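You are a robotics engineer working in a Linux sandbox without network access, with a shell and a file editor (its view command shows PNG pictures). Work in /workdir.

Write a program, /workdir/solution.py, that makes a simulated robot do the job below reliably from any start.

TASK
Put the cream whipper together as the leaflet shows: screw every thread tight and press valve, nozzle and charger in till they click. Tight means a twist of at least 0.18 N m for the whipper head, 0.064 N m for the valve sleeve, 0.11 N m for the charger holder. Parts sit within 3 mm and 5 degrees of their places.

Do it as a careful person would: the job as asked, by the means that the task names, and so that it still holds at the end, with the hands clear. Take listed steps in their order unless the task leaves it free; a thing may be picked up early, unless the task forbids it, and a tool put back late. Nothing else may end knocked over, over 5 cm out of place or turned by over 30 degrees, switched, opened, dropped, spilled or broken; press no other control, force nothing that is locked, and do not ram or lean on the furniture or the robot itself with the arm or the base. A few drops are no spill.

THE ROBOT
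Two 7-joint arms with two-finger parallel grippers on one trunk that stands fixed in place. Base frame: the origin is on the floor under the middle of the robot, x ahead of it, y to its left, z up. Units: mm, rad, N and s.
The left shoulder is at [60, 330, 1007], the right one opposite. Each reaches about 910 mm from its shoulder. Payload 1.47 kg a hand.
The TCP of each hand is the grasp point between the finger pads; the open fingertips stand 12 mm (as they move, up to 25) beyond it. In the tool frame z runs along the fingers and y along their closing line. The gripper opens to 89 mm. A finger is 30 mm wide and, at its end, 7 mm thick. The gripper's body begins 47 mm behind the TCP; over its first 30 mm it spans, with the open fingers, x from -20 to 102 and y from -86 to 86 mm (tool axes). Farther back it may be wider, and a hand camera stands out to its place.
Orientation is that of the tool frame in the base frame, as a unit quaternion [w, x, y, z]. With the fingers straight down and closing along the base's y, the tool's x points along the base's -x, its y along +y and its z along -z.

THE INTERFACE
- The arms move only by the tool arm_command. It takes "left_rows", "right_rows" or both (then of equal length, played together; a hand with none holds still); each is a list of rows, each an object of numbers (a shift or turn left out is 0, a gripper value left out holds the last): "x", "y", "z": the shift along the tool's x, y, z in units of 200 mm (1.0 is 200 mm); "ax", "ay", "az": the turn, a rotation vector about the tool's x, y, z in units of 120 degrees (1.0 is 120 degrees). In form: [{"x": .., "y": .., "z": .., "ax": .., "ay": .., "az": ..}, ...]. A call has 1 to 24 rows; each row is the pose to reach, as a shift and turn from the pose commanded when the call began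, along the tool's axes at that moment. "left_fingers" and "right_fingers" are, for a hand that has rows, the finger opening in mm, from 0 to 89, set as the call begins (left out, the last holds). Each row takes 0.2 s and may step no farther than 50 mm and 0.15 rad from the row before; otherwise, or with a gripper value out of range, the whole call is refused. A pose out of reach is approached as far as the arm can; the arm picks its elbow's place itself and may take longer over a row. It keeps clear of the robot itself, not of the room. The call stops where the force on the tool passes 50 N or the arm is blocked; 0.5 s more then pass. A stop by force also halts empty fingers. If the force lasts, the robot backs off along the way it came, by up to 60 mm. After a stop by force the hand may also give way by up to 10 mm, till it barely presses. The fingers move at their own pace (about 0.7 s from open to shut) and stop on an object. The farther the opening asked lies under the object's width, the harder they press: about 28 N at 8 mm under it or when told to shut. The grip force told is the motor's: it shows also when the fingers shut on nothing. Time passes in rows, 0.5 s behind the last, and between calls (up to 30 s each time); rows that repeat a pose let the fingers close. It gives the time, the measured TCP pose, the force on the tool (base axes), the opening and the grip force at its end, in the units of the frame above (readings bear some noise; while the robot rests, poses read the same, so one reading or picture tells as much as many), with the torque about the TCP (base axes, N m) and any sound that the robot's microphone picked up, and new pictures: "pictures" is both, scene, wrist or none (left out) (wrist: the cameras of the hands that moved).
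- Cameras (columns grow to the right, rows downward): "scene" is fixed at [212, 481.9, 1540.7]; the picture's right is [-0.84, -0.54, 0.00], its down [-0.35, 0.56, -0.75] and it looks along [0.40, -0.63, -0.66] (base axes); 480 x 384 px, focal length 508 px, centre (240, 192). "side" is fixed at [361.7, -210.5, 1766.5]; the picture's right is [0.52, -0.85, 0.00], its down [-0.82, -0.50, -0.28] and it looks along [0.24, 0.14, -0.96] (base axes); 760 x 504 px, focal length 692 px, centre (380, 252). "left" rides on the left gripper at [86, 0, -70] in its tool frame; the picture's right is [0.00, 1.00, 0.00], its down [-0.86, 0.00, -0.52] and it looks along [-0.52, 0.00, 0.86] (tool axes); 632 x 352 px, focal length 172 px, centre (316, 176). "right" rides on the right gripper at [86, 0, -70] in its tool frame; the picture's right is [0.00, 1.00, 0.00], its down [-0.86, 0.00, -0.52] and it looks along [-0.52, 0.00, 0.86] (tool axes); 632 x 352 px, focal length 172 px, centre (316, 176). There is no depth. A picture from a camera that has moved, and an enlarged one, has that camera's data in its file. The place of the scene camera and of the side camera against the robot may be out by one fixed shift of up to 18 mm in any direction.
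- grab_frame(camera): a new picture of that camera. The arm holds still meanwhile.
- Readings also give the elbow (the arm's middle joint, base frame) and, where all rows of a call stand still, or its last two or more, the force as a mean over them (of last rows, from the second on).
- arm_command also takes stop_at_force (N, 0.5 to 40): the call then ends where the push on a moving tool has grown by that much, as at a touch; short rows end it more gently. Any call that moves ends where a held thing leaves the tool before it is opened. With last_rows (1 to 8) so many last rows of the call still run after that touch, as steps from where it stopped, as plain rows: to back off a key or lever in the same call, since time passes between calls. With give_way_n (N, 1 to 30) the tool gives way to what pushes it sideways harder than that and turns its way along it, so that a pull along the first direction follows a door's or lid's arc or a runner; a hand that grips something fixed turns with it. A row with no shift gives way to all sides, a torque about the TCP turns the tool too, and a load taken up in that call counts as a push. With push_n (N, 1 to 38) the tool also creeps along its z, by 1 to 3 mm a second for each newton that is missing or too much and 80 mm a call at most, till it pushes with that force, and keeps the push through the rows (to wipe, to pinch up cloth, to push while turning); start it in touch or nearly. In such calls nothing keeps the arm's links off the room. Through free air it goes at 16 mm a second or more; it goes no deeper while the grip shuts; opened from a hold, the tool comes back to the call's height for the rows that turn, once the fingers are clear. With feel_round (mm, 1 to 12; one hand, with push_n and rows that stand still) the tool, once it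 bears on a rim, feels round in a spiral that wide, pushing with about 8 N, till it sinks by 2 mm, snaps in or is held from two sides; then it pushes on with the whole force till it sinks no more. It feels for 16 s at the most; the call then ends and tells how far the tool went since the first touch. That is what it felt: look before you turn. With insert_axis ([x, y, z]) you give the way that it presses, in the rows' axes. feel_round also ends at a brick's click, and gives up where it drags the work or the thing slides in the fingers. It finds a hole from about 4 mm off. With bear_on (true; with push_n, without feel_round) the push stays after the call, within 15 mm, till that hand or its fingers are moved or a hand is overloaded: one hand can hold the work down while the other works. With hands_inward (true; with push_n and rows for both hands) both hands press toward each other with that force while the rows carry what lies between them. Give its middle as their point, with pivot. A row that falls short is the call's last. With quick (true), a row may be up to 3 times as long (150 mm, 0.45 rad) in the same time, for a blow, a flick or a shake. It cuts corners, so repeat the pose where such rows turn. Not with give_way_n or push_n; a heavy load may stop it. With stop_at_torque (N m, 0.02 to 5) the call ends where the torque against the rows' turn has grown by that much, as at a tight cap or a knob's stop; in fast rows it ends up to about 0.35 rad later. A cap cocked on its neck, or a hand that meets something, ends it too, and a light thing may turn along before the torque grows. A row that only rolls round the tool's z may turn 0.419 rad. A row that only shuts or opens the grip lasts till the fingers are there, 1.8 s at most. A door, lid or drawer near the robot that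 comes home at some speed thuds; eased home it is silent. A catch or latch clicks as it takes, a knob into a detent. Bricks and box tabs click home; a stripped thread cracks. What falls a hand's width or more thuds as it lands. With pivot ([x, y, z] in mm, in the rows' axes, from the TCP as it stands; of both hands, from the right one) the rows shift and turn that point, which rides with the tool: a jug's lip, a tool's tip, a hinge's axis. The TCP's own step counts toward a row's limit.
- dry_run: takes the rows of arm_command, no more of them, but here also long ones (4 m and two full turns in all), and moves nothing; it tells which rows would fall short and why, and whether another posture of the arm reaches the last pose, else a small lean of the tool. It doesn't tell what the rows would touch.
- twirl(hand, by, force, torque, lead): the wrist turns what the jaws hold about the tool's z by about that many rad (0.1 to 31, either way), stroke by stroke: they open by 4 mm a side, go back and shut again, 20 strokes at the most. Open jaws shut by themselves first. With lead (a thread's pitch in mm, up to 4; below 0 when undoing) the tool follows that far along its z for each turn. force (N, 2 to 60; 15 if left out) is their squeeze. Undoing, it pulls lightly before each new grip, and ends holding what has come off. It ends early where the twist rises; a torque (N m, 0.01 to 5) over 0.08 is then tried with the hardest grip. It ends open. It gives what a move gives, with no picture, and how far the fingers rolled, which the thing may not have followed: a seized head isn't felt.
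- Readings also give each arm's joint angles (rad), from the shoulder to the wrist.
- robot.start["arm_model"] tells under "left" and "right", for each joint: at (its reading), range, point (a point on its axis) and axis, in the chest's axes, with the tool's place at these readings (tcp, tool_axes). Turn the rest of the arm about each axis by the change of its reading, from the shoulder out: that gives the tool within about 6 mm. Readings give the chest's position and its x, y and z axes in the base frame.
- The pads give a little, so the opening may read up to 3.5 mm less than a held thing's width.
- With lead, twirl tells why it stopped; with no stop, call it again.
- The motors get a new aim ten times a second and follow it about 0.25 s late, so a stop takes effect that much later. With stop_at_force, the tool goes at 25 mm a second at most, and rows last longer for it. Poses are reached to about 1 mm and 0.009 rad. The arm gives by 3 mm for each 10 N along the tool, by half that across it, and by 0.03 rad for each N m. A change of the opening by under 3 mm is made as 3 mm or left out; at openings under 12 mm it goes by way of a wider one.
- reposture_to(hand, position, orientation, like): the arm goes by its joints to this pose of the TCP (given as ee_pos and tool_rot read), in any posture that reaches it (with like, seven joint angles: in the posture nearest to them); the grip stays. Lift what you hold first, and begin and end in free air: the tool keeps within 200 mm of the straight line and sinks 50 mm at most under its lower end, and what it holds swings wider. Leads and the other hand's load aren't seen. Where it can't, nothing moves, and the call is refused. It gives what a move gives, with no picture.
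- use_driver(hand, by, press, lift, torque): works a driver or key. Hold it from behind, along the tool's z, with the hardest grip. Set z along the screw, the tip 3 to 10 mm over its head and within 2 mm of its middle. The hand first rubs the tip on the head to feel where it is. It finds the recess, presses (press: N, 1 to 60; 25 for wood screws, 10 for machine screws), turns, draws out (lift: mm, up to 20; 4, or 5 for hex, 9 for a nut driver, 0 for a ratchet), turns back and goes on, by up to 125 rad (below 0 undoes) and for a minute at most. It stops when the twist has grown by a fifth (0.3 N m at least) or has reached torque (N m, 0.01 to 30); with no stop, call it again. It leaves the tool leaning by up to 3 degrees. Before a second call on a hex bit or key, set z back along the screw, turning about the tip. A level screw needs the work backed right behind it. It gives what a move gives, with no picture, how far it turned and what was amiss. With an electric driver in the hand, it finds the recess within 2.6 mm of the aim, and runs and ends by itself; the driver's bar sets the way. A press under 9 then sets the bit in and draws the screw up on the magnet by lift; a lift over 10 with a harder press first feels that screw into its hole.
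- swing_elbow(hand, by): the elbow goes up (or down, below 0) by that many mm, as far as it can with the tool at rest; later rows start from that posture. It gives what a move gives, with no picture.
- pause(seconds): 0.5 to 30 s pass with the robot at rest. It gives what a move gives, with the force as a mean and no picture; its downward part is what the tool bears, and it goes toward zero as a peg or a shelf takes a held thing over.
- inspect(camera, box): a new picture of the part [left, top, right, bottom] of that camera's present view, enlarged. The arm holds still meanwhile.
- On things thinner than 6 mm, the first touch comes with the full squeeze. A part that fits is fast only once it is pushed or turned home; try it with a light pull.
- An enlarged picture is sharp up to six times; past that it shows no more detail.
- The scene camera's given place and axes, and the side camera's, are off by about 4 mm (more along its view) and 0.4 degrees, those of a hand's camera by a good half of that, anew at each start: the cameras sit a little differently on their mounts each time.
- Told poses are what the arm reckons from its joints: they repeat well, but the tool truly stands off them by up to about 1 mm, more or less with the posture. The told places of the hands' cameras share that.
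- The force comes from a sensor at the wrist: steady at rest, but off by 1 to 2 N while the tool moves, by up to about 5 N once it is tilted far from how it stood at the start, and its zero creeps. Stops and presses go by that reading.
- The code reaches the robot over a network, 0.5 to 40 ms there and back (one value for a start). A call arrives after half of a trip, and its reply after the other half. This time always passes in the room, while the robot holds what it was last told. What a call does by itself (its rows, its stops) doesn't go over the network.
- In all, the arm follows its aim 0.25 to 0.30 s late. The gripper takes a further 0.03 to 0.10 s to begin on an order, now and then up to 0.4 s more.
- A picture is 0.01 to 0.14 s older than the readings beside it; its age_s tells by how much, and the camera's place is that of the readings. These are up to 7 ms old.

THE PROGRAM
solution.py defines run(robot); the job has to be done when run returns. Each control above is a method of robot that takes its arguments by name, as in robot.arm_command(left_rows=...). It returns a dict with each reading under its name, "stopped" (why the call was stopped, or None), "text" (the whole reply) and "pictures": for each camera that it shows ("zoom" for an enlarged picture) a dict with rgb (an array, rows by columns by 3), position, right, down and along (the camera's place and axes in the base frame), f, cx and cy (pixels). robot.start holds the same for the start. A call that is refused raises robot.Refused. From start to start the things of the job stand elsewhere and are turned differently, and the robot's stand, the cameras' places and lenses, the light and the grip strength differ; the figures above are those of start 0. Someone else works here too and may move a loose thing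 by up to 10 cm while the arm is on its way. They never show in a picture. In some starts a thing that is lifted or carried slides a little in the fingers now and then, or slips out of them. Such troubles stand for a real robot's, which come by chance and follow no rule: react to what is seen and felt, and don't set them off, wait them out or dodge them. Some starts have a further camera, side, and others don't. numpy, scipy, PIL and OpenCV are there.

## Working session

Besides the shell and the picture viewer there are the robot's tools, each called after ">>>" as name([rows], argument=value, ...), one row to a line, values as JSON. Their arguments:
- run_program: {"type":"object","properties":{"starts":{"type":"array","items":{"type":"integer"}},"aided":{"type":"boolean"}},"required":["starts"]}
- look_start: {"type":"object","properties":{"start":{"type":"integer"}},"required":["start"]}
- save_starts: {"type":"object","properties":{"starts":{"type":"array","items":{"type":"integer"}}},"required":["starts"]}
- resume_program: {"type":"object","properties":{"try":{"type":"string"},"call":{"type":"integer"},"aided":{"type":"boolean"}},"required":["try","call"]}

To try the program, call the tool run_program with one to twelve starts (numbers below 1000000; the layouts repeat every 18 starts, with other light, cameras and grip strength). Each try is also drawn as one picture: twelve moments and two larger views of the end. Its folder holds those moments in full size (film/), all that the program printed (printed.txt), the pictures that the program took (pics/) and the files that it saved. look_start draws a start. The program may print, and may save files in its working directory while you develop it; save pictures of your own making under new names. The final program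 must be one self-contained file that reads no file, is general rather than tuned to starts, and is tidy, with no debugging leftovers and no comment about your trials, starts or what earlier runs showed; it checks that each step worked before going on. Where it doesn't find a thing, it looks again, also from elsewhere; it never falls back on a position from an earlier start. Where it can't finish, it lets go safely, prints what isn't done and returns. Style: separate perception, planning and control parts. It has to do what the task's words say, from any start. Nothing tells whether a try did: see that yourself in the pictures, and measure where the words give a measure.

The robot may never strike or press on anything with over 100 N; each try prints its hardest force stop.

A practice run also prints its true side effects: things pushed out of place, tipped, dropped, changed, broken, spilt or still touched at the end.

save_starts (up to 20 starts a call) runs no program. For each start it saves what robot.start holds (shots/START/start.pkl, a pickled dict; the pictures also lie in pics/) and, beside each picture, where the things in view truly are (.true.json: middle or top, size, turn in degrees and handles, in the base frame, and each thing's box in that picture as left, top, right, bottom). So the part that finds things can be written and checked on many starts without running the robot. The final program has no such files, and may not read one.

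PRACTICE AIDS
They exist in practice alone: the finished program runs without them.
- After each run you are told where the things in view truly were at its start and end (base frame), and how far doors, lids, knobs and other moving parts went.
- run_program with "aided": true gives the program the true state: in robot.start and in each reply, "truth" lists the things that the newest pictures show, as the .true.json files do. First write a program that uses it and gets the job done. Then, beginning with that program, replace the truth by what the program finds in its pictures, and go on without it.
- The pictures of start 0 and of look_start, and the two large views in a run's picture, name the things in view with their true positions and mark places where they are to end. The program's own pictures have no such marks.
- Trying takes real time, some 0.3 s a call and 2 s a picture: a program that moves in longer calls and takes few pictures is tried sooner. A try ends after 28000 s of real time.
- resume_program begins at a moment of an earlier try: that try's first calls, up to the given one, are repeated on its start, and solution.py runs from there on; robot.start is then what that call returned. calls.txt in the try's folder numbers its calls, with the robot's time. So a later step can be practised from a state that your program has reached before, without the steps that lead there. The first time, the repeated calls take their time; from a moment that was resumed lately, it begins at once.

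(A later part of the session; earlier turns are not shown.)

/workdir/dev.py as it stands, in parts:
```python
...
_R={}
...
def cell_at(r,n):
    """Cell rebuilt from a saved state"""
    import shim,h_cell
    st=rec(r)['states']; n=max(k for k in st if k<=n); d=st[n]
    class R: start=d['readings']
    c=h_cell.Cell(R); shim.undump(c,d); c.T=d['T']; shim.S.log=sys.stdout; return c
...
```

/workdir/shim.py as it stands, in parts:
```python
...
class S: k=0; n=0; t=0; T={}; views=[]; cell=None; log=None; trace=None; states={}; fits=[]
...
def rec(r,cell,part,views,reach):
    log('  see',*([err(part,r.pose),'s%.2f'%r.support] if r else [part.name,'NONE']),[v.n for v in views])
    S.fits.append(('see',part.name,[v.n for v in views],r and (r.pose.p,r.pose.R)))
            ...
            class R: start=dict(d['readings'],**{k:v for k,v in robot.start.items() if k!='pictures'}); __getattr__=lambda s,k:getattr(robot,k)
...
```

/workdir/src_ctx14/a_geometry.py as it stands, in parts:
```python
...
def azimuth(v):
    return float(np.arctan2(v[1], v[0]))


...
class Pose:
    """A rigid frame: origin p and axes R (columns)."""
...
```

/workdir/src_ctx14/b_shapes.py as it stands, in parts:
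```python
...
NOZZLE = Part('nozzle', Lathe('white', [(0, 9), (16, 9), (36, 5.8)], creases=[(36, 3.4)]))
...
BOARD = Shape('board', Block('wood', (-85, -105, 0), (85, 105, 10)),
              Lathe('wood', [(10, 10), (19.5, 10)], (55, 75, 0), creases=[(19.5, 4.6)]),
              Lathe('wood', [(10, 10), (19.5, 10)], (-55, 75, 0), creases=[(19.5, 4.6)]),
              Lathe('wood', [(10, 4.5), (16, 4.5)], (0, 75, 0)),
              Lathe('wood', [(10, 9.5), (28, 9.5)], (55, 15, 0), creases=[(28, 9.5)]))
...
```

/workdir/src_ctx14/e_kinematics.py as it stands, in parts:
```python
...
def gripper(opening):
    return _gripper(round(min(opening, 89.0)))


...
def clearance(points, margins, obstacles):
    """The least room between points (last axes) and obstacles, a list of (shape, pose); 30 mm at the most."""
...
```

View /workdir/view/a.png

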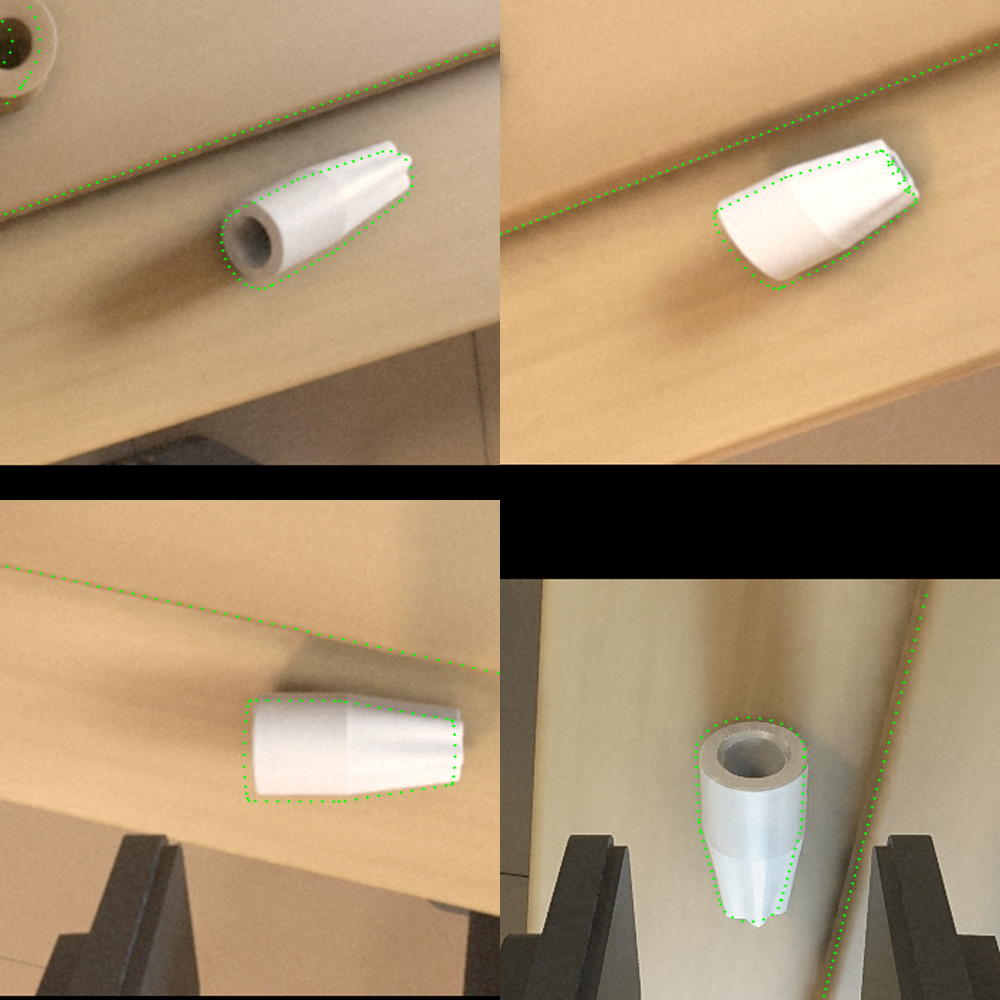

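```bash
cd /workdir && cat src/h_cell.py
```

```text
from g_arm import *
# ---8<---
# ============================================================================ control: the two arms and what they know

PARKS = {'left': Pose([330.0, 330.0, 1120.0], tool_axes(0.0, 0.2)),
         'right': Pose([330.0, -400.0, 1120.0], tool_axes(0.0, 0.2))}
LOOKOUTS = {'left': [Pose([440.0, 130.0, 1155.0], tool_axes(0.0, 0.45)), Pose([480.0, 30.0, 1130.0], tool_axes(0.0, 0.7))],
            'right': [Pose([x, y, z], tool_axes(bearing, lean)) for x, y, z, bearing, lean in
                      ((455, -180, 1155, 0.0, 0.55), (455, 120, 1155, 0.0, 0.55),
                       (580, -400, 1155, 0.6, 0.4), (500, -560, 1155, 0.0, 0.45), (580, -30, 1130, 0.0, 0.15))]}
RIGHTMOST = -760.0


class Cell:
    """The two arms and what is known of the table before them."""

    def __init__(self, robot):
        readings = dict(robot.start)
        self.left, self.right = Arm(robot, 'left', readings), Arm(robot, 'right', readings)
        self.room = self.board = self.site = None
        self.poses = {}
        self.fitted = [BOTTLE]
        self.steadying, self.setbacks = False, 0
        self.calibrated, self.examined, self.fast = set(), set(), set()
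        self.failed_grasps = {part: [] for part in PARTS}
        self.used_places = {part: [] for part in PARTS}
        self.empty_places = {part: [] for part in PARTS}
        self.attempts, self.doubts, self.poor_holds = (dict.fromkeys(PARTS, 0) for _ in range(3))

    def other(self, arm):
        return self.left if arm is self.right else self.right

    def note(self, part, pose):
        """Record where a part is; what is fitted to the bottle goes with it."""
        self.poses[part] = pose
        if part is BOTTLE:
            self.poses.update({member: pose * SEATS[member].place for member in self.fitted})

    def forget(self, part):
        """Give up a part's place as mistaken, so that the next search looks elsewhere first."""
        self.empty_places[part].append(self.poses.pop(part)(part.middle))
        self.examined.discard(part)

    def doubt(self, part):
        """Have a part looked at again; the third time its place is given up."""
        self.examined.discard(part)
        self.doubts[part] += 1
        if self.doubts[part] % 3 == 0:
            self.forget(part)

    def doubt_neighbours(self, part):
        """Have the parts looked at again that may have been pushed into the way of the fingers."""
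        middle = self.poses[part](part.middle)
        self.examined -= {other for other, pose in self.things(part) if other.distance(pose.local(middle)) < 150.0}

    def seat(self, part):
        return self.poses[BOTTLE] * SEATS[part].place

    def is_on_seat(self, part, pose):
        """Whether a part in some pose stands on its seat, fast or not."""
        held = self.seat(part).inverse() * pose
        off_centre, upright = (10.0, 0.8) if part is SEAL else (5.5, 0.94)
        highest = max(SEATS[part].entry - 2.0, 9.0)
        return np.hypot(*held.p[:2]) < off_centre and held.z[2] > upright and -7.0 < held.p[2] < highest

    def loose(self):
        return [part for part in PARTS if part not in self.fitted]

    def may_lie(self, part, points):
        """Which points are on the table and not where a close look has just missed a part."""
        apart = [np.linalg.norm((points - place)[..., :2], axis=-1) > 30.0 for place in self.empty_places[part]]
        return np.all([self.room.may_hold(points)] + apart, axis=0)

    def ground_gap(self, part, pose):
        """How far a part in some pose would be from resting on the table or the board."""
        return float(clearance(pose(part.skin), 0.0, [(self.room.table, Pose([0, 0, 0])), (BOARD, self.board)]))

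    def things(self, *without):
        return [(part, pose) for part, pose in self.poses.items() if part not in without]

    def obstacles(self, *without):
        return [(BOARD, self.board)] + self.things(*without)

    def planner(self, arm, *without):
        """A planner among the known things and the other arm, which is taken as parked unless it steadies the bottle."""
        other = self.other(arm)
        park = PARKS[other.side]
        body = other.body() if self.steadying else arm_body(other.kinematics, other.kinematics.inverse(park), park, 89.0)
        return Planner(arm.kinematics, self.room, self.obstacles(*without) + body)

    def travel(self, arm, goal):
        """Take a hand to a pose with the other arm out of its way; an empty hand ends with the elbow up."""
        if not self.steadying:
            self.park(self.other(arm))
        self.take_route(arm, goal)
        if not arm.load and not self.straighten(arm):
            self.park(arm)
            self.take_route(arm, goal)
            self.straighten(arm)

    def take_route(self, arm, goal):
        arm.missed_goals.append(goal)
        legs = self.planner(arm).route(arm.aim, arm.joints, goal, arm.opening, arm.load)
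        if legs is None:
            raise Setback('there is no free way for the hand')
        poses, step = [], 45.0 if not arm.load else 8.0 if arm.load.part is BOTTLE else 25.0
        for leg in legs:
            poses += Planner.leg(*leg, step)
            poses.append(poses[-1])
        arm.expect_free(arm.play(poses[:-1]))
        if np.linalg.norm(arm.pose.p - goal.p) > 6.0 or np.linalg.norm(turn_vector(arm.pose.R.T @ goal.R)) > 0.08:
            raise Setback('the hand fell short of its goal')
        arm.missed_goals.pop()

    def straighten(self, arm):
        """Rows let the posture drift: bring the elbow back if the hand has room to sway. False if it is far gone."""
        if abs(arm.joints[2]) > 0.8:
            arm.call('swing_elbow', hand=arm.side, by=300.0)
        joints = arm.kinematics.inverse(arm.aim)
        drift = 0.0 if joints is None else np.abs(joints - arm.joints).max()
        if 0.3 < drift < 1.4:
            sway = [arm.kinematics.forward(arm.joints + share * (joints - arm.joints)) for share in (0.25, 0.5, 0.75)]
            if self.planner(arm).gap(sway, arm.opening).min() > 14.0:
                with contextlib.suppress(Setback):
                    arm.reposture(arm.aim)
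        return drift < 1.4

    def park(self, arm):
        park = PARKS[arm.side]
        if np.linalg.norm(arm.aim.p - park.p) > 10.0:
            if self.room:
                self.take_route(arm, park)
                self.straighten(arm)
            arm.reposture(park)

    def unsteady(self):
        """Take the left hand off the bottle and park it, once the right hand is out of its way."""
        if self.steadying:
            with contextlib.suppress(Setback):
                self.park(self.right)
            self.left.grip(85.0)
            for pose in hold_path(self.site.hold)[-2::-1]:
                if pose.p[2] > self.left.aim.p[2]:
                    self.left.go(pose)
            self.left.reposture(PARKS['left'])
            self.steadying = False


# ============================================================================ control: looking

def calibrate(cell, arm):
    for pose in LOOKOUTS[arm.side]:
        if arm not in cell.calibrated:
            look_out(cell, arm, pose)
            if arm.calibrate():
                cell.calibrated.add(arm)
    if arm not in cell.calibrated:
        raise Setback(f'the {arm.side} camera does not show its fingers')


def look_out(cell, arm, pose):
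    if cell.room:
        cell.travel(arm, pose)
    else:
        cell.park(cell.other(arm))
    arm.reposture(pose)


def survey(cell):
    """Look over the whole table, from more and more sides, until every part is found."""
    cell.unsteady()
    calibrate(cell, cell.right)
    views = []
    for pose in LOOKOUTS['right']:
        look_out(cell, cell.right, pose)
        views.append(cell.right.panorama())
        if len(views) < 2:
            continue
        if cell.room is None:
            cell.room, cell.board = find_room(views)
        corners = np.array([[cell.room.front - 40.0, RIGHTMOST], [cell.room.front + 380.0, cell.room.left + 50.0]])
        for part in (BOTTLE, HEAD, SEAL, HOLDER, CHARGER, SLEEVE, NOZZLE, VALVE):
            if part not in cell.poses:
                found = locate(part, views, corners.mean(axis=0), np.ptp(corners, axis=0) / 2,
                               functools.partial(cell.may_lie, part), cell.things())
                found = cell.room.admitted(part, found)
                if found and found[0].support > (FAINT if pose is LOOKOUTS['right'][-1] else SURE):
                    cell.note(part, found[0].pose)
        if len(cell.poses) == len(PARTS):
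            return
    cell.empty_places = {part: [] for part in PARTS}
    raise Setback('not found: ' + ', '.join(part.name for part in PARTS if part not in cell.poses))


def find_room(views):
    front, left = find_table(views)
    scale, leaflet = find_back_row(views, front, left)
    board = find_board(views, np.array([front + 140.0, left - 330.0]), np.array([80.0, 260.0]))
    return Room(front, left, scale, leaflet), board


def viewpoints(cell, arm, part, distances):
    """Poses that show a part from two sides, other ones after a setback, and a lying holder from one end too."""
    planner, pose = cell.planner(arm), cell.poses[part]

    def from_side(aside):
        return planner.viewpoint(pose(part.middle), part.span, 0.6 * aside, distances, arm.missed_goals)

    outward = unit((pose(part.middle) - arm.kinematics.shoulder) * [1, 1, 0])
    across = rot_z(0.5 * np.sin(2.4 * cell.setbacks)) @ np.cross(UP, outward)
    tools = [from_side(side * across) for side in (-1, 1)]
    if part is HOLDER and abs(pose.z @ outward) > 0.6 and all(tools):
        tools.append(from_side(-np.sign(pose.z @ outward) * pose.z))
    return sorted(filter(None, tools), key=lambda tool: np.linalg.norm(tool.p - arm.aim.p))


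def best_eye(cell, part):
    """The arm whose camera gets the better view of a part."""
    for distances in ((200.0, 245.0, 300.0), (370.0, 450.0)):
        for arm in [cell.right] if cell.steadying else [cell.right, cell.left]:
            if len(viewpoints(cell, arm, part, distances)) >= 2:
                return arm
    return cell.right


def blockers_of(cell, part):
    """The things that may hide a part."""
    middle = cell.poses[part](part.middle)
    near = [(other, pose) for other, pose in cell.things(part)
            if np.linalg.norm(pose(other.middle) - middle) < other.span + part.span + 0.6 * other.length]
    if SCALE.distance(cell.room.scale.local(middle)) < part.span + 10.0:
        near.append((SCALE, cell.room.scale))
    return near + (cell.left.body()[:1] if cell.steadying else [])


def examine(cell, part, arm=None):
    """Look at a part closely from two sides, and farther afield if it isn't there; gives the close views."""
    arm = arm or best_eye(cell, part)
    calibrate(cell, arm)
    wide = False
    for _ in range(4):
        before, views = cell.poses[part](part.middle), []
        for pose in viewpoints(cell, arm, part, (300.0, 370.0, 450.0) if wide else (200.0, 245.0, 300.0, 370.0, 450.0)):
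            cell.travel(arm, pose)
            views.append(arm.look(before, 560.0 if wide else max(250.0, 3.2 * part.length)))
        sighting = recognise(cell, part, views, 140.0 if wide else 60.0) if views else None
        if sighting:
            cell.note(part, sighting.pose)
            if not wide and np.linalg.norm(sighting.pose(part.middle) - before) < 35.0:
                refit_surroundings(cell, part, views)
                cell.examined.add(part)
                return views
        elif wide:
            break
        wide = sighting is None
    cell.forget(part)
    raise Setback(f'the {part.name} is not where it was')


def recognise(cell, part, views, reach):
    """The best sighting of a part near where it was, or None."""
    pose, blockers = cell.poses[part], blockers_of(cell, part)

    def around(floor=TABLE, allowed=cell.room.may_hold):
        return locate(part, views, pose(part.middle), np.array([reach, reach]), allowed, cell.things(part), floor)

    def over_head(points):
        return np.linalg.norm((points - cell.seat(HEAD).p)[..., :2], axis=-1) < HEAD.radius + 12.0

    def sunk_in_head(seen):
        return HEAD.solids[0].distance(cell.seat(HEAD).local(seen(part.skin))).min() < -4.5

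    if part in SLENDER and BOTTLE in cell.poses and pose.p[2] > TABLE + BOTTLE.length:
        sight_whipper(cell, views, [(part, pose)])
        found = refine(part, [pose, cell.seat(part)], views, blockers)
        if found[0].support < PLAUSIBLE or not cell.is_on_seat(part, found[0].pose):
            found += around() + around(cell.seat(HEAD).p[2] + HEAD.length + 4.0, over_head)
        found = [sighting for sighting in found if not sunk_in_head(sighting.pose)]
    else:
        found = refine(part, variants(part, pose), views, blockers)
        if found[0].support < SURE or on_end(part, found[0].pose) or part not in cell.examined:
            found += around()
    best = max(cell.room.admitted(part, found), key=lambda sighting: sighting.support, default=Sighting(pose, 0.0))
    if part is SEAL:
        # From above it looks alike either way up; the height of its flange tells.
        flipped = refine(part, [best.pose * Pose([0, 0, 17.0], rot_y(np.pi))], views, blockers)[0]
        best = min(best, flipped, key=lambda sighting: abs(cell.ground_gap(part, sighting.pose)) - sighting.pose.z[2])
    elif 1.5 < abs(cell.ground_gap(part, best.pose)) < 12.0:
        # One view tells no depth, or may take the part's shadow for the part: try the ground along each line of sight.
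        sights = [best.pose(part.middle) - view.camera.p for view in views]
        starts = [best.pose.shifted(-cell.ground_gap(part, best.pose) / sight[2] * sight) for sight in sights]
        choices = [best, refine(part, starts, views, blockers)[0]] if len(views) > 1 else [best._replace(pose=starts[0])]
        best = max(choices, key=lambda sighting: sighting.support)
    return Sighting(seated(cell, part, best.pose, views, blockers), best.support) if best.support > PLAUSIBLE else None


def seated(cell, part, pose, views, blockers):
    """A sighted pose, corrected by the knowledge that the part rests on the table or the board."""
    for _ in range(2):
        if abs(cell.ground_gap(part, pose)) > 3.0:
            break
        pose = levelled(part, pose)
        pose = pose.shifted(-cell.ground_gap(part, pose) * UP)
        pose = fit(part, pose, views, (2.0, 1.5), spread((3.0, 3.0, 0.01), (1e-3, 1e-3, 0.1)), blockers)
    return pose


def confirm(cell, arm, part, views):
    """A last look at a part from where the hand is, which adds to earlier views unless the part has moved."""
    pose, blockers = cell.poses[part], blockers_of(cell, part)
    view = arm.look(pose(part.middle), max(160.0, 2.8 * part.length))
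    slack = spread(3.0, 1e-4 if part is BOTTLE and not overturned(part, pose) else 0.1)
    pose = fit(part, pose, views + [view], (3.0, 2.0, 1.0), slack, blockers)
    if support(part, pose, [view], blockers) < 0.22:
        raise Setback(f'the {part.name} has moved')
    cell.note(part, seated(cell, part, pose, views + [view], blockers))


def refit_surroundings(cell, part, views):
    """Bring the board, the scale, the leaflet and a part's neighbours up to date from close views of it."""
    middle = cell.poses[part](part.middle)
    if BOARD.distance(cell.board.local(middle)) < 60.0:
        cell.board = fit_level(BOARD, cell.board, views, (4.0, 2.0, 1.5), cell.things())
    if SCALE.distance(cell.room.scale.local(middle)) < 60.0:
        cell.room.scale = fit_level(SCALE, cell.room.scale, views, (4.0, 2.0, 1.5), cell.things())
    sheet = cell.room.leaflet * LEAFLET_SLOPE
    if LEAFLET.distance(sheet.local(middle)) < part.span + 30.0:
        blockers = cell.things() + [(SCALE, cell.room.scale)]
        sheet = fit(LEAFLET, sheet, views, (4.0, 2.0, 1.5), spread((4.0, 4.0, 0.05), 1e-4), blockers, 3.0)
        cell.room.leaflet = sheet * LEAFLET_SLOPE.inverse()
    for other, pose in cell.things(part, *cell.fitted):
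        if other.distance(pose.local(middle)) < part.span + 25.0:
            blockers = blockers_of(cell, other)
            sighting = refine(other, [pose], views, blockers)[0]
            if sighting.support > SURE:
                cell.note(other, seated(cell, other, sighting.pose, views, blockers))


def sight_whipper(cell, views, blockers=(), yaw_slack=0.15):
    """Bring the whipper's place and turn up to date, and make the views agree on it; gives how well they bear it out."""
    members = [(part, SEATS[part].place) for part in cell.fitted]
    body, blockers = Assembly(members), list(blockers) + (cell.left.body()[:1] if cell.steadying else [])
    slack = spread((4.0, 4.0, 0.05), (1e-3, 1e-3, yaw_slack if HEAD in cell.fitted else 1e-4))
    pose = fit(body, cell.poses[BOTTLE], views, (5.0, 3.0, 1.5), slack, blockers)
    quality = support(body, pose, views, blockers)
    if quality > 0.2:
        cell.note(BOTTLE, pose)
        for view in views if len(views) > 1 else ():
            shown = fit(body, pose, [view], (4.0, 2.0, 1.5), spread((3.0, 3.0, 0.01), 1e-4, view.camera.R), blockers)
            view.camera = view.camera.shifted(pose.p - shown.p)
    return quality


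def sight_load(cell, arm):
    """See how the load sits in the fingers now; the first two holds in which it shows poorly are given up."""
    part, held = arm.load.part, arm.load.held
    view = arm.look(arm.pose(held(part.middle)), max(110.0, 2.6 * part.length))
    sighting = find_in_hand(part, held, view)
    if sighting.support < (0.36 if cell.poor_holds[part] < 2 else 0.2):
        cell.poor_holds[part] += 1
        raise Setback(f'the {part.name} does not show well in the hand')
    arm.load = arm.load._replace(held=sighting.pose)
```

```bash
cd /workdir && cat > t.py <<'EOF'
from dev import *
import shim
from i_handle import *
r='070_start439'
print(sorted(rec(r)['states']))
for n,arm,p,w in ((141,'left',None,44.4),(160,'right',None,30.8),(175,'right',None,25.6),(194,'left',None,23.2)):
    c=cell_at(r,n)
    print(n,c.board.p, np.degrees(azimuth(c.board.R[:,0])), c.poses[NOZZLE].p, len(c.failed_grasps[NOZZLE]))
    for t in c.failed_grasps[NOZZLE][-1:]:
        h=gripper(w)
        print('  tool',t.p, 'gap est',clearance(t(h.skin),h.margins,[(BOARD,c.board)]),'gap true',clearance(t(h.skin),h.margins,[(BOARD,Pose([595,175,780]))]))
EOF
python t.py; grep -n "def gripper" -A32 src/b_shapes.py; grep -n "def finger_tip" -A8 src/*.py; grep -n "def fit_level" -A16 src/*.py; grep -n "BOARD =" -A3 src/*.py
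```

```text
[0, 27, 32, 36, 40, 45, 49, 57, 61, 77, 101, 109, 124, 128, 142, 150, 161, 165, 176, 181]
141 [596.8 178.7 780. ] 0.16476440130279074 [486.6 207.4 791.4] 0
160 [598.5 177.  780. ] 0.24483378285434904 [488.2 206.1 791.4] 0
175 [601.8 175.4 780. ] -0.32560762442259933 [487.5 207.6 791.4] 0
194 [598.1 176.1 780. ] -0.21407320299385302 [487.1 208.  791.4] 0
src/c_fit.py:11:def finger_tip(opening):
src/c_fit.py-12-    """How far the fingertips stand beyond the TCP; their links swing them forward as they shut."""
src/c_fit.py-13-    return 25.0 - 52.3 + np.sqrt(52.3 ** 2 - (opening / 2 - 10.0) ** 2)
src/c_fit.py-14-
src/c_fit.py-15-
src/c_fit.py-16-def ramp(value, low, high):
src/c_fit.py-17-    return np.clip((value - low) / (high - low), 0.0, 1.0)
src/c_fit.py-18-
src/c_fit.py-19-
src/d_find.py:76:def fit_level(shape, pose, views, reaches, blockers=()):
src/d_find.py-77-    """Refine the pose of a thing that stands flat on the table."""
src/d_find.py-78-    return fit(shape, pose, views, reaches, spread((reaches[0], reaches[0], 0.05), (1e-4, 1e-4, 0.01 * reaches[0])),
src/d_find.py-79-               blockers, 3.0)
src/d_find.py-80-
src/d_find.py-81-
src/d_find.py-82-def best_level(shape, starts, views, reaches):
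src/d_find.py-83-    """The best of several fits of a thing that stands flat on the table."""
src/d_find.py-84-    poses = [fit_level(shape, start, views, reaches) for start in starts]
src/d_find.py-85-    return max(poses, key=lambda pose: support(shape, pose, views, spacing=4.0))
src/d_find.py-86-
src/d_find.py-87-
src/d_find.py-88-def find_back_row(views, front, left):
src/d_find.py-89-    """The poses of the scale and of the leaflet's lower edge, which stands to its right."""
src/d_find.py-90-    edge = find_grey_edge(views, (front + 300.0, left - 450.0), (90.0, 320.0), 2 * LEAFLET_HALF_WIDTH)
src/d_find.py-91-    sheet = fit_level(LEAFLET, edge * LEAFLET_SLOPE, views, (20.0, 10.0, 4.0))
src/d_find.py-92-    # The scale's edge may run on from the leaflet's, so the leaflet is placed along it by its sides.
src/b_shapes.py:225:BOARD = Shape('board', Block('wood', (-85, -105, 0), (85, 105, 10)),
src/b_shapes.py-226-              Lathe('wood', [(10, 10), (19.5, 10)], (55, 75, 0), creases=[(19.5, 4.6)]),
src/b_shapes.py-227-              Lathe('wood', [(10, 10), (19.5, 10)], (-55, 75, 0), creases=[(19.5, 4.6)]),
src/b_shapes.py-228-              Lathe('wood', [(10, 4.5), (16, 4.5)], (0, 75, 0)),
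```

```bash
cd /workdir && grep -l "met something on their way" runs/06[5-9]*/printed.txt runs/070*/printed.txt | while read f; do echo "$f $(grep -c 'met something on their way' $f) $(grep 'met something on their way' $f | sed 's/.*way to the //' | tr '\n' ' ')"; done; cat src/j_job.py | sed -n 230,350p
```

```text
runs/066_start401/printed.txt 2 nozzle. nozzle. 
runs/067_start419/printed.txt 1 nozzle. 
runs/067_start422/printed.txt 1 valve. 


def fit_next(cell):
    """One step toward having the leaflet's next part fitted, while the left hand steadies the bottle."""
    part, arm = cell.loose()[0], cell.right
    views = examine(cell, part, arm)
    if np.linalg.norm(cell.poses[part].p - cell.seat(part).p) < 30.0:
        sight_whipper(cell, views, [(part, cell.poses[part])])
    if is_on_whipper(cell, part) and (is_home(cell, part) or cell.attempts[part] < 5):
        fasten(cell, part)
        return
    plan, stuck = next_relay(cell, [part], [arm])
    if plan:
        relay(cell, plan)
    elif stuck:
        cell.unsteady()
    else:
        pick(cell, arm, part, fitting_grasp(cell, part), views)
        put_on(cell)


def fasten(cell, part):
    """One step toward having a part, just seen on its seat, fast and straight."""
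    cell.attempts[part] += 1
    pose, home = cell.poses[part], is_home(cell, part)
    askew, lean = wrap(azimuth(pose.R[:, 0]) - WHIPPER_YAW), np.degrees(angle_between(pose.z, UP))
    leaning = part in CLICKS and lean > CLICKS[part].lean and not (home and part is VALVE)
    if leaning and cell.attempts[part] < 4:
        square(cell, part)
    elif not home:
        pinched = part in CLICKS and (is_hemmed_in(cell, part) or cell.attempts[part] % 2 == 0)
        (screw if part in THREADS else square if pinched else press)(cell, part)
    elif part is HEAD and abs(askew) > np.radians(28.0) and cell.attempts[part] < 5:
        swivel(cell, askew)
    else:
        cell.fitted.append(part)
        yaw = azimuth(cell.poses[part if part is HEAD else BOTTLE].R[:, 0])
        cell.note(BOTTLE, Pose(cell.poses[BOTTLE].p, rot_z(yaw)))
        print(f'The {part.name} is fitted.')
        if part is HOLDER:
            # The work beside the nozzle may have knocked it askew, so it is checked once more.
            cell.fitted.remove(NOZZLE)
            cell.attempts[NOZZLE] = 0


def get_clear(cell, arm):
    """Draw a hand away from whatever it is close to."""
    planner = cell.planner(arm)
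    if planner.gap([arm.aim], arm.opening, arm.load)[0] < 9.0:
        ways = [[arm.aim.shifted(share * 50.0 * unit(way)) for share in (0.1, 0.3, 0.6, 1.0)]
                for way in (-arm.aim.z, UP, UP - arm.aim.z)]
        arm.go(max(ways, key=lambda way: np.minimum(planner.gap(way, arm.opening, arm.load), 9.0).sum())[-1], 8.0)


def recover(cell):
    """After a setback: end with empty hands in free air, and a guess at where a lost part has gone."""
    for arm in ([cell.right] if cell.steadying else [cell.right, cell.left]) if cell.room else []:
        if arm.load and not arm.has_hold():
            part, pose = arm.load.part, arm.pose * arm.load.held
            arm.load = None
            cell.note(part, pose.shifted((TABLE - pose(part.skin)[:, 2].min()) * UP))
            if part is not BOTTLE and np.linalg.norm((pose.p - cell.seat(part).p)[:2]) < 12.0:
                cell.note(part, Pose(cell.seat(part).p + slack_of(part) * UP, pose.R))
            cell.examined.discard(part)
        get_clear(cell, arm)
        if not arm.load and abs(arm.joints[2]) > 1.0:
            arm.move(Pose(np.r_[arm.aim.p[:2], 1120.0], arm.aim.R))
            arm.reposture(PARKS[arm.side])
        if arm.load:
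            put_away(cell, arm)


def search(cell):
    """Look for what is missing; the part whose turn it is may have stayed on its seat."""
    part = cell.loose()[0]
    if cell.site and BOTTLE in cell.poses and part not in cell.poses:
        cell.note(part, cell.seat(part).shifted(slack_of(part) * UP))
        with contextlib.suppress(Setback):
            examine(cell, part)
            return
    survey(cell)


def advance(cell):
    waiting = cell.loose()[1:] if cell.steadying else cell.loose()
    unseen = [part for part in waiting if part not in cell.examined]
    if len(cell.poses) < len(PARTS):
        search(cell)
    elif unseen:
        examine(cell, min(unseen, key=lambda part: cell.poses[part].p[1]))
    elif cell.steadying:
        fit_next(cell)
    else:
        lay_out(cell)


def finish(cell):
    """Leave the work with the hands empty and clear."""
    for step in (lambda: recover(cell), cell.unsteady, lambda: cell.park(cell.right), lambda: cell.park(cell.left)):
        try:
            step()
        except TROUBLES as reason:
            print(f'While drawing back: {reason}.')


def run(robot):
    cell, shaken = Cell(robot), False
    for _ in range(150):
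        if not cell.loose() or cell.setbacks > 20:
            break
        try:
            if shaken:
                recover(cell)
            shaken = False
            advance(cell)
        except TROUBLES as reason:
            print(f'Setback: {reason}.')
            cell.setbacks, shaken = cell.setbacks + 1, True
    finish(cell)
    undone = ', '.join(part.name for part in cell.loose())
    print(f'Not fitted: {undone}.' if undone else 'The whipper is together.')
```

```bash
cd /workdir && cat > t.py <<'EOF'
from dev import *
import shim,os
from i_handle import *
for d in sorted(glob.glob('runs/06[3489]_*')+glob.glob('runs/070_*')):
    if not os.path.exists(d+'/dev.pkl'): continue
    r=os.path.basename(d); st=rec(r)['states']; out=[]; last=None
    for n in sorted(st):
        if n==0: continue
        c=cell_at(r,n)
        if c.board is None or 'board' not in c.T: continue
        t=c.T['board']['centre']
        e=np.round(c.board.p[:2]-t[:2],1)
        if last is None or np.abs(e-last).max()>0.8: out.append(f'{e[0]:.1f},{e[1]:.1f}'); last=e
    print(r[4:],' | '.join(out))
    del _R[r] if False else None
EOF
sed -i '/del _R/d' t.py; python t.py; sed -n 60,76p src/d_find.py; grep -n "def find_board" -A22 src/d_find.py
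```

```text
start303 -0.1,-0.5 | 0.8,0.3 | 1.9,-0.1 | 0.6,-0.6 | -0.5,1.7 | 0.7,0.1 | 1.6,1.7 | 0.9,-0.4 | 1.3,0.9 | -0.5,1.7 | 0.0,0.8 | 1.3,-0.7
start305 1.9,3.6 | 3.1,1.9 | -0.3,2.8 | 0.1,1.9 | -1.1,1.0 | -0.8,-0.2 | 0.3,2.2 | 1.9,-1.1 | 1.6,2.2 | -1.7,3.2 | -0.3,2.1 | 2.3,1.8 | 0.4,2.5 | 1.7,1.9
start141 -0.5,-0.3 | -0.2,0.6 | 1.3,1.4 | 1.8,-0.5 | 1.6,2.1 | -0.4,2.0 | 0.9,3.7 | 2.0,2.9 | 4.3,2.8 | 0.9,2.1 | 1.8,-1.0 | 1.0,1.1 | -0.8,1.0 | 2.2,1.0 | -0.4,2.3 | 0.4,0.9 | -0.8,2.2 | -1.6,0.8 | -2.2,2.0 | -1.4,2.5 | -0.7,1.5 | -1.8,1.9 | 0.7,1.4
start142 1.4,-0.3 | 2.5,0.5 | 4.6,-0.2 | 2.4,-0.8 | 1.6,2.5 | 0.7,-0.5 | -0.6,1.8 | 1.4,0.9 | 1.9,3.2 | 1.2,2.3 | 0.9,3.2
start143 -1.4,0.2 | -0.1,2.1 | -1.7,2.5 | -0.8,3.2 | -1.2,-0.4 | 0.1,-0.6 | 0.2,2.5 | 2.3,0.5 | 1.9,3.0 | -0.3,2.3 | -0.0,4.0 | 1.0,2.8
start144 1.4,1.5 | 2.5,2.4 | 4.7,3.4 | 5.0,2.3 | 2.3,3.3 | -0.2,0.5 | -1.3,-0.8 | 0.3,1.7 | 0.9,2.9 | 0.5,0.6 | 0.1,1.9 | 1.0,1.8 | -1.5,2.1 | 0.9,2.3 | 2.8,0.2 | 0.6,1.0 | -1.1,2.4 | 1.7,3.3
start145 0.5,0.0 | 1.6,2.4 | 2.9,1.5 | 5.5,1.4 | 6.5,-0.6 | 7.3,-1.9 | 6.0,-0.2 | 1.9,1.3 | -1.0,1.6 | -2.1,-0.2 | -0.8,-0.0 | 1.0,-0.7 | -0.8,-0.2 | 0.2,2.1 | -1.0,1.4 | 0.7,2.8 | 0.5,0.2 | -0.8,2.8 | -0.0,-0.4 | 0.7,2.3
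start146 -1.0,-0.9 | -0.5,0.3 | 0.8,-2.7 | 1.8,-1.6 | 0.9,-1.8 | 0.0,0.3 | 0.9,1.0 | 2.1,-1.1 | 3.0,-0.7 | 2.5,-2.7 | 3.0,-0.5 | -0.3,0.1 | 1.0,-2.3 | 0.1,-1.7 | -0.2,-0.6 | 0.9,-1.5 | 1.5,-0.5 | 1.3,-1.7 | -0.8,0.4 | 1.2,-0.7 | 1.7,1.7
start147 -0.2,1.4 | 0.7,2.7 | 2.0,1.9 | 0.5,0.5 | 1.6,1.1 | 0.7,1.4 | -0.2,1.5 | 1.2,1.6 | -0.1,1.0 | 0.4,2.3 | 0.6,0.5
start148 -1.2,-0.2 | -1.2,1.1 | -0.7,2.3 | -0.9,-0.3 | -1.0,-1.6 | -1.3,-0.4 | -1.8,1.8 | -2.7,1.2 | -2.2,-0.8 | -1.2,0.5 | -0.7,-0.4
start149 1.0,-2.9 | -2.0,0.0 | -2.1,-2.2 | -0.9,-1.0 | 0.3,-1.5 | 1.5,-0.8 | 0.5,-2.8 | 0.0,-1.5 | -0.5,-0.3 | 2.0,-1.1 | 2.7,-2.4 | 2.7,-1.3 | 0.5,-1.2
start150 0.4,0.3 | -1.1,1.5 | 0.3,1.6 | 1.4,2.4 | -1.4,0.1 | -1.3,-1.7 | -0.6,0.9 | 1.0,1.6 | 0.9,-1.7 | -0.6,-1.1 | 0.7,0.0 | 1.3,1.2 | -1.0,1.7
start151 -3.3,-1.1 | -2.7,0.6 | -2.8,-0.4 | -5.1,-0.3 | -3.8,-0.4 | -1.7,-1.0 | 0.1,-0.7 | 1.9,1.8 | 0.5,0.1 | -0.8,-0.7 | -3.9,-0.8 | -1.9,-2.5 | -0.7,-0.8 | -1.1,1.1 | -1.9,-0.6
start152 2.5,1.2 | 4.2,2.0 | 2.5,3.0 | 4.2,0.6 | -0.5,0.7 | 1.4,0.9 | 2.9,4.3 | 0.7,1.9 | 1.9,4.2 | -0.0,-0.1 | 0.4,1.0 | 0.6,3.3 | -0.1,0.7 | 1.9,0.5 | 3.3,3.8 | -0.5,4.0 | 1.6,3.4 | 1.7,1.6 | 2.3,3.0 | 1.4,3.4
start423 3.0,-0.8 | 1.0,-0.9 | -0.1,-0.3 | -1.6,-1.9 | 0.3,-0.9
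start423 2.7,-0.8 | 0.5,-0.9 | -0.6,-1.0 | 1.0,-1.1 | 0.4,0.7 | -0.1,-0.3
start424 1.6,-1.6 | -0.1,-0.2 | 0.7,1.9 | 3.3,1.5 | 0.6,-0.9 | 0.0,1.5 | 1.0,0.5 | -0.0,2.1 | -0.8,0.8
start425 -3.1,-0.6 | -0.8,1.4 | 0.4,1.1 | -0.3,-0.2 | 1.8,1.5 | -0.7,-0.7 | 1.5,3.6 | 1.3,2.1 | 0.6,3.7 | 0.5,0.9
start426 0.5,2.4 | -0.7,3.6 | 3.1,5.8 | 5.0,5.9 | 4.3,6.9 | 4.6,3.1 | 5.4,4.0 | 2.2,2.4 | 1.4,2.8 | -0.8,-0.5 | 0.7,0.7
start427 -0.1,-0.6 | 0.8,0.6 | -1.5,0.1 | -0.5,1.1 | 1.2,0.2 | -0.3,-1.2 | 96.7,73.8
start428 3.8,1.0 | 0.7,2.1 | 1.7,0.8 | -0.4,-0.2 | 1.1,2.0 | 3.4,1.5 | -0.5,0.9 | 0.7,1.1 | 3.5,1.5 | 5.6,2.2 | 5.7,1.2 | 2.7,2.0 | -0.7,0.8
start429 1.5,1.5 | 2.3,-0.6 | 3.3,-0.4 | 1.8,-1.1 | 3.6,-1.0 | 2.8,-0.5 | 1.4,-1.0 | 2.9,-0.1 | 1.8,-3.3 | 3.1,-0.4 | 1.8,-0.4
start431 -0.4,0.4 | 2.5,2.0 | -0.3,3.5 | -0.8,2.0 | -0.9,-1.6 | 1.1,2.7 | 2.3,0.4 | -1.7,3.2 | -1.4,2.2 | 1.4,1.8 | 0.5,1.0
start437 -1.2,0.0 | 0.8,3.1 | -0.4,3.2 | 0.4,4.7 | -0.5,6.4 | -0.6,4.0 | 0.8,3.0 | 2.4,3.0 | 2.2,-0.6 | -1.8,0.5 | -0.3,-0.5 | 1.8,0.1 | 0.4,1.3
start441 1.4,1.2 | 2.8,0.8 | 1.6,-0.1 | -0.6,0.3 | 1.1,-0.0 | -0.0,1.3 | -0.1,0.1 | 1.1,2.0 | -0.2,0.5 | -0.6,3.4 | 0.4,1.1
start459 -0.9,0.9 | 0.5,0.3 | -1.8,-1.2 | -0.4,0.5
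start477 0.0,-0.1 | 1.2,-0.1 | 2.4,-1.6 | -0.2,-1.4 | -0.2,0.1 | 0.8,0.8 | 0.4,-0.2 | 1.5,0.3 | 0.2,0.7
start427 -0.3,-0.9 | 1.3,0.8 | -1.5,0.3 | -0.4,1.0 | 1.0,-0.3 | -0.4,-1.1 | 1.0,-0.3 | -0.4,-1.3 | 2.6,-0.2 | 3.9,0.3 | 0.7,-0.2 | -1.1,-0.3 | -4.1,2.3 | -1.5,1.3 | 1.1,0.4 | 1.3,-0.9 | -2.2,0.2
start430 2.9,-0.3 | 1.8,2.1 | 2.8,-1.2 | 1.1,-0.3 | -1.0,2.4 | -0.0,-1.5 | 0.5,0.5 | 4.3,1.2 | 4.3,2.3 | 3.1,2.5 | 2.0,2.0
start432 -1.2,1.4 | 0.0,1.1 | 0.5,0.1 | -1.3,-1.0 | 0.4,-0.3 | 0.9,1.1 | 1.3,2.3 | 1.0,0.7 | 0.2,-0.2 | 1.6,1.2 | 0.1,2.2 | -0.4,1.0 | 0.9,0.1
start433 3.6,0.3 | 2.2,2.1 | -1.3,0.7 | 1.7,2.8 | -0.9,0.4 | -0.1,-0.9 | 1.7,0.8 | 1.0,3.3 | 1.4,1.3 | -0.1,1.5 | 0.5,0.4 | 0.7,-0.6 | 1.6,0.2 | 2.7,1.4 | -0.6,0.4 | 0.8,0.4 | -1.2,0.6 | 0.5,0.5
start434 0.3,-0.2 | -0.3,1.7 | -0.8,0.4 | -0.5,-1.5 | 1.7,-0.0 | -0.7,-2.0 | 1.6,-1.2 | 1.0,0.3 | 0.3,-1.2 | -1.2,-0.6 | -0.9,0.4 | 0.0,-0.0 | -1.0,1.2 | 1.4,0.5 | 0.1,-0.8 | 0.1,1.3
start435 -3.3,-0.7 | -2.0,0.9 | 0.3,0.9 | 0.0,-0.9 | 2.0,-0.5 | -0.1,0.1 | 0.4,-1.2 | -1.1,-0.3 | 0.7,-0.2 | 0.1,-1.4 | 0.5,0.6 | -1.0,0.1 | -0.1,0.1
start436 -1.2,-0.6 | 0.3,1.9 | 1.4,1.4 | -0.4,-0.9 | -1.1,-2.4 | 0.1,-0.4 | 2.2,-0.7 | 0.2,-1.4 | 0.0,1.3 | 1.0,0.9 | 0.4,-0.8 | 0.4,1.4 | 1.3,0.1
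start438 1.1,-0.1 | -1.5,0.1 | 0.3,1.8 | -1.1,-0.1 | -0.0,-0.4 | -0.0,2.3 | 1.3,1.2 | -0.3,-2.6 | 2.8,0.0 | 3.3,2.6 | -0.5,2.5 | 0.7,2.5 | 3.3,2.4 | 0.6,-0.8 | 0.5,0.1 | 1.0,1.0 | -1.2,0.5
start439 0.3,0.6 | -1.9,3.4 | -3.1,1.9 | -5.5,1.9 | -4.3,1.9 | -1.5,1.6 | -0.4,0.9 | 1.8,3.7 | 3.5,2.0 | 6.5,2.0 | 6.8,0.4 | 3.7,1.6
start440 2.8,2.4 | 5.2,2.0 | 1.9,1.9 | 1.8,0.2 | 0.4,0.1 | -0.9,-0.6 | 1.0,2.8 | -0.9,-1.1 | 1.5,3.1 | -1.7,-1.4 | 0.7,0.6 | 2.9,3.2 | 0.5,3.9 | 1.2,2.5
start445 2.1,0.1 | 2.5,2.8 | 0.5,3.8 | 1.6,2.9 | 2.5,1.9 | 0.2,-0.6 | 2.6,2.5 | 2.6,0.8 | 4.1,0.9 | 5.9,1.7 | 5.5,2.9 | 6.4,3.3 | 6.4,2.4 | 3.8,1.1 | 2.0,1.5 | -0.5,2.0
start463 3.2,0.3 | 2.4,2.4 | -0.5,1.2 | 1.4,2.1 | 1.6,1.0 | 0.3,-0.7 | 2.0,1.0 | -0.3,2.3 | -0.2,-0.8 | -0.4,3.2 | -2.6,3.0 | -2.6,2.1 | 1.3,0.6 | 1.4,1.8 | 1.7,3.5
    return front, grid[0, border(level_map(views, grid, saturation).T), 1]


def find_grey_edge(views, centre, half_size, length):
    """The frame at the middle of a straight stretch along which the wood gives way to something grey behind it."""
    best, spacing = [], 2.0
    for yaw in np.radians(np.arange(-8.0, 8.5, 1.0)):
        grid = Pose(np.r_[centre, 0.0], rot_z(yaw))(level_grid((0.0, 0.0), half_size, spacing, TABLE + 3.0))
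        grey = ramp(-level_map(views, grid, saturation), 0.05, 0.3)
        step = ndimage.convolve1d(grey, [1.0] * 5 + [0.0] + [-1.0] * 5, axis=0, mode='nearest')
        score = ndimage.uniform_filter1d(step, int(length / spacing), axis=1, mode='constant')
        place = grid[np.unravel_index(score.argmax(), score.shape)]
        best.append((score.max(), Pose(place - 3.0 * UP, rot_z(yaw))))
    return max(best, key=lambda entry: entry[0])[1]


def fit_level(shape, pose, views, reaches, blockers=()):
101:def find_board(views, centre, half_size):
102-    """The parts board, by its four straight sides."""
103-    best, spacing = [], 2.0
104-    half = BOARD.solids[0].half[:2]
105-    for yaw in np.radians(np.arange(-12.0, 13.0, 2.0)):
106-        frame = Pose(np.r_[centre[:2], 0.0], rot_z(yaw))
107-        grid = frame(level_grid((0.0, 0.0), half_size + half, spacing, TABLE + 10.0))
108-        bright, score = level_map(views, grid, lambda tone: tone[..., 2]), 1.0
109-        for axis in (0, 1):
110-            edge = ndimage.maximum_filter1d(np.minimum(np.abs(np.gradient(bright, axis=axis)), 0.06), 2, axis)
111-            side = ndimage.uniform_filter1d(edge, int(2 * half[1 - axis] / spacing), 1 - axis)
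112-            for sign in (1, -1):
113-                score = score * np.roll(side, sign * int(round(half[axis] / spacing)), axis)
114-        rim = (half / spacing).astype(int)
115-        inner = score[rim[0]:-rim[0], rim[1]:-rim[1]]
116-        place = grid[tuple(np.unravel_index(inner.argmax(), inner.shape) + rim)]
117-        best.append((inner.max(), Pose(place - 10.0 * UP, frame.R)))
118-    return fit_level(BOARD, max(best, key=lambda entry: entry[0])[1], views, (6.0, 3.0, 2.0))
119-
120-
121-def peaks(score, count, radius):
122-    """The highest separate peaks of a map."""
123-    score, found = score * (score == ndimage.maximum_filter(score, 2 * radius + 1)), []
```

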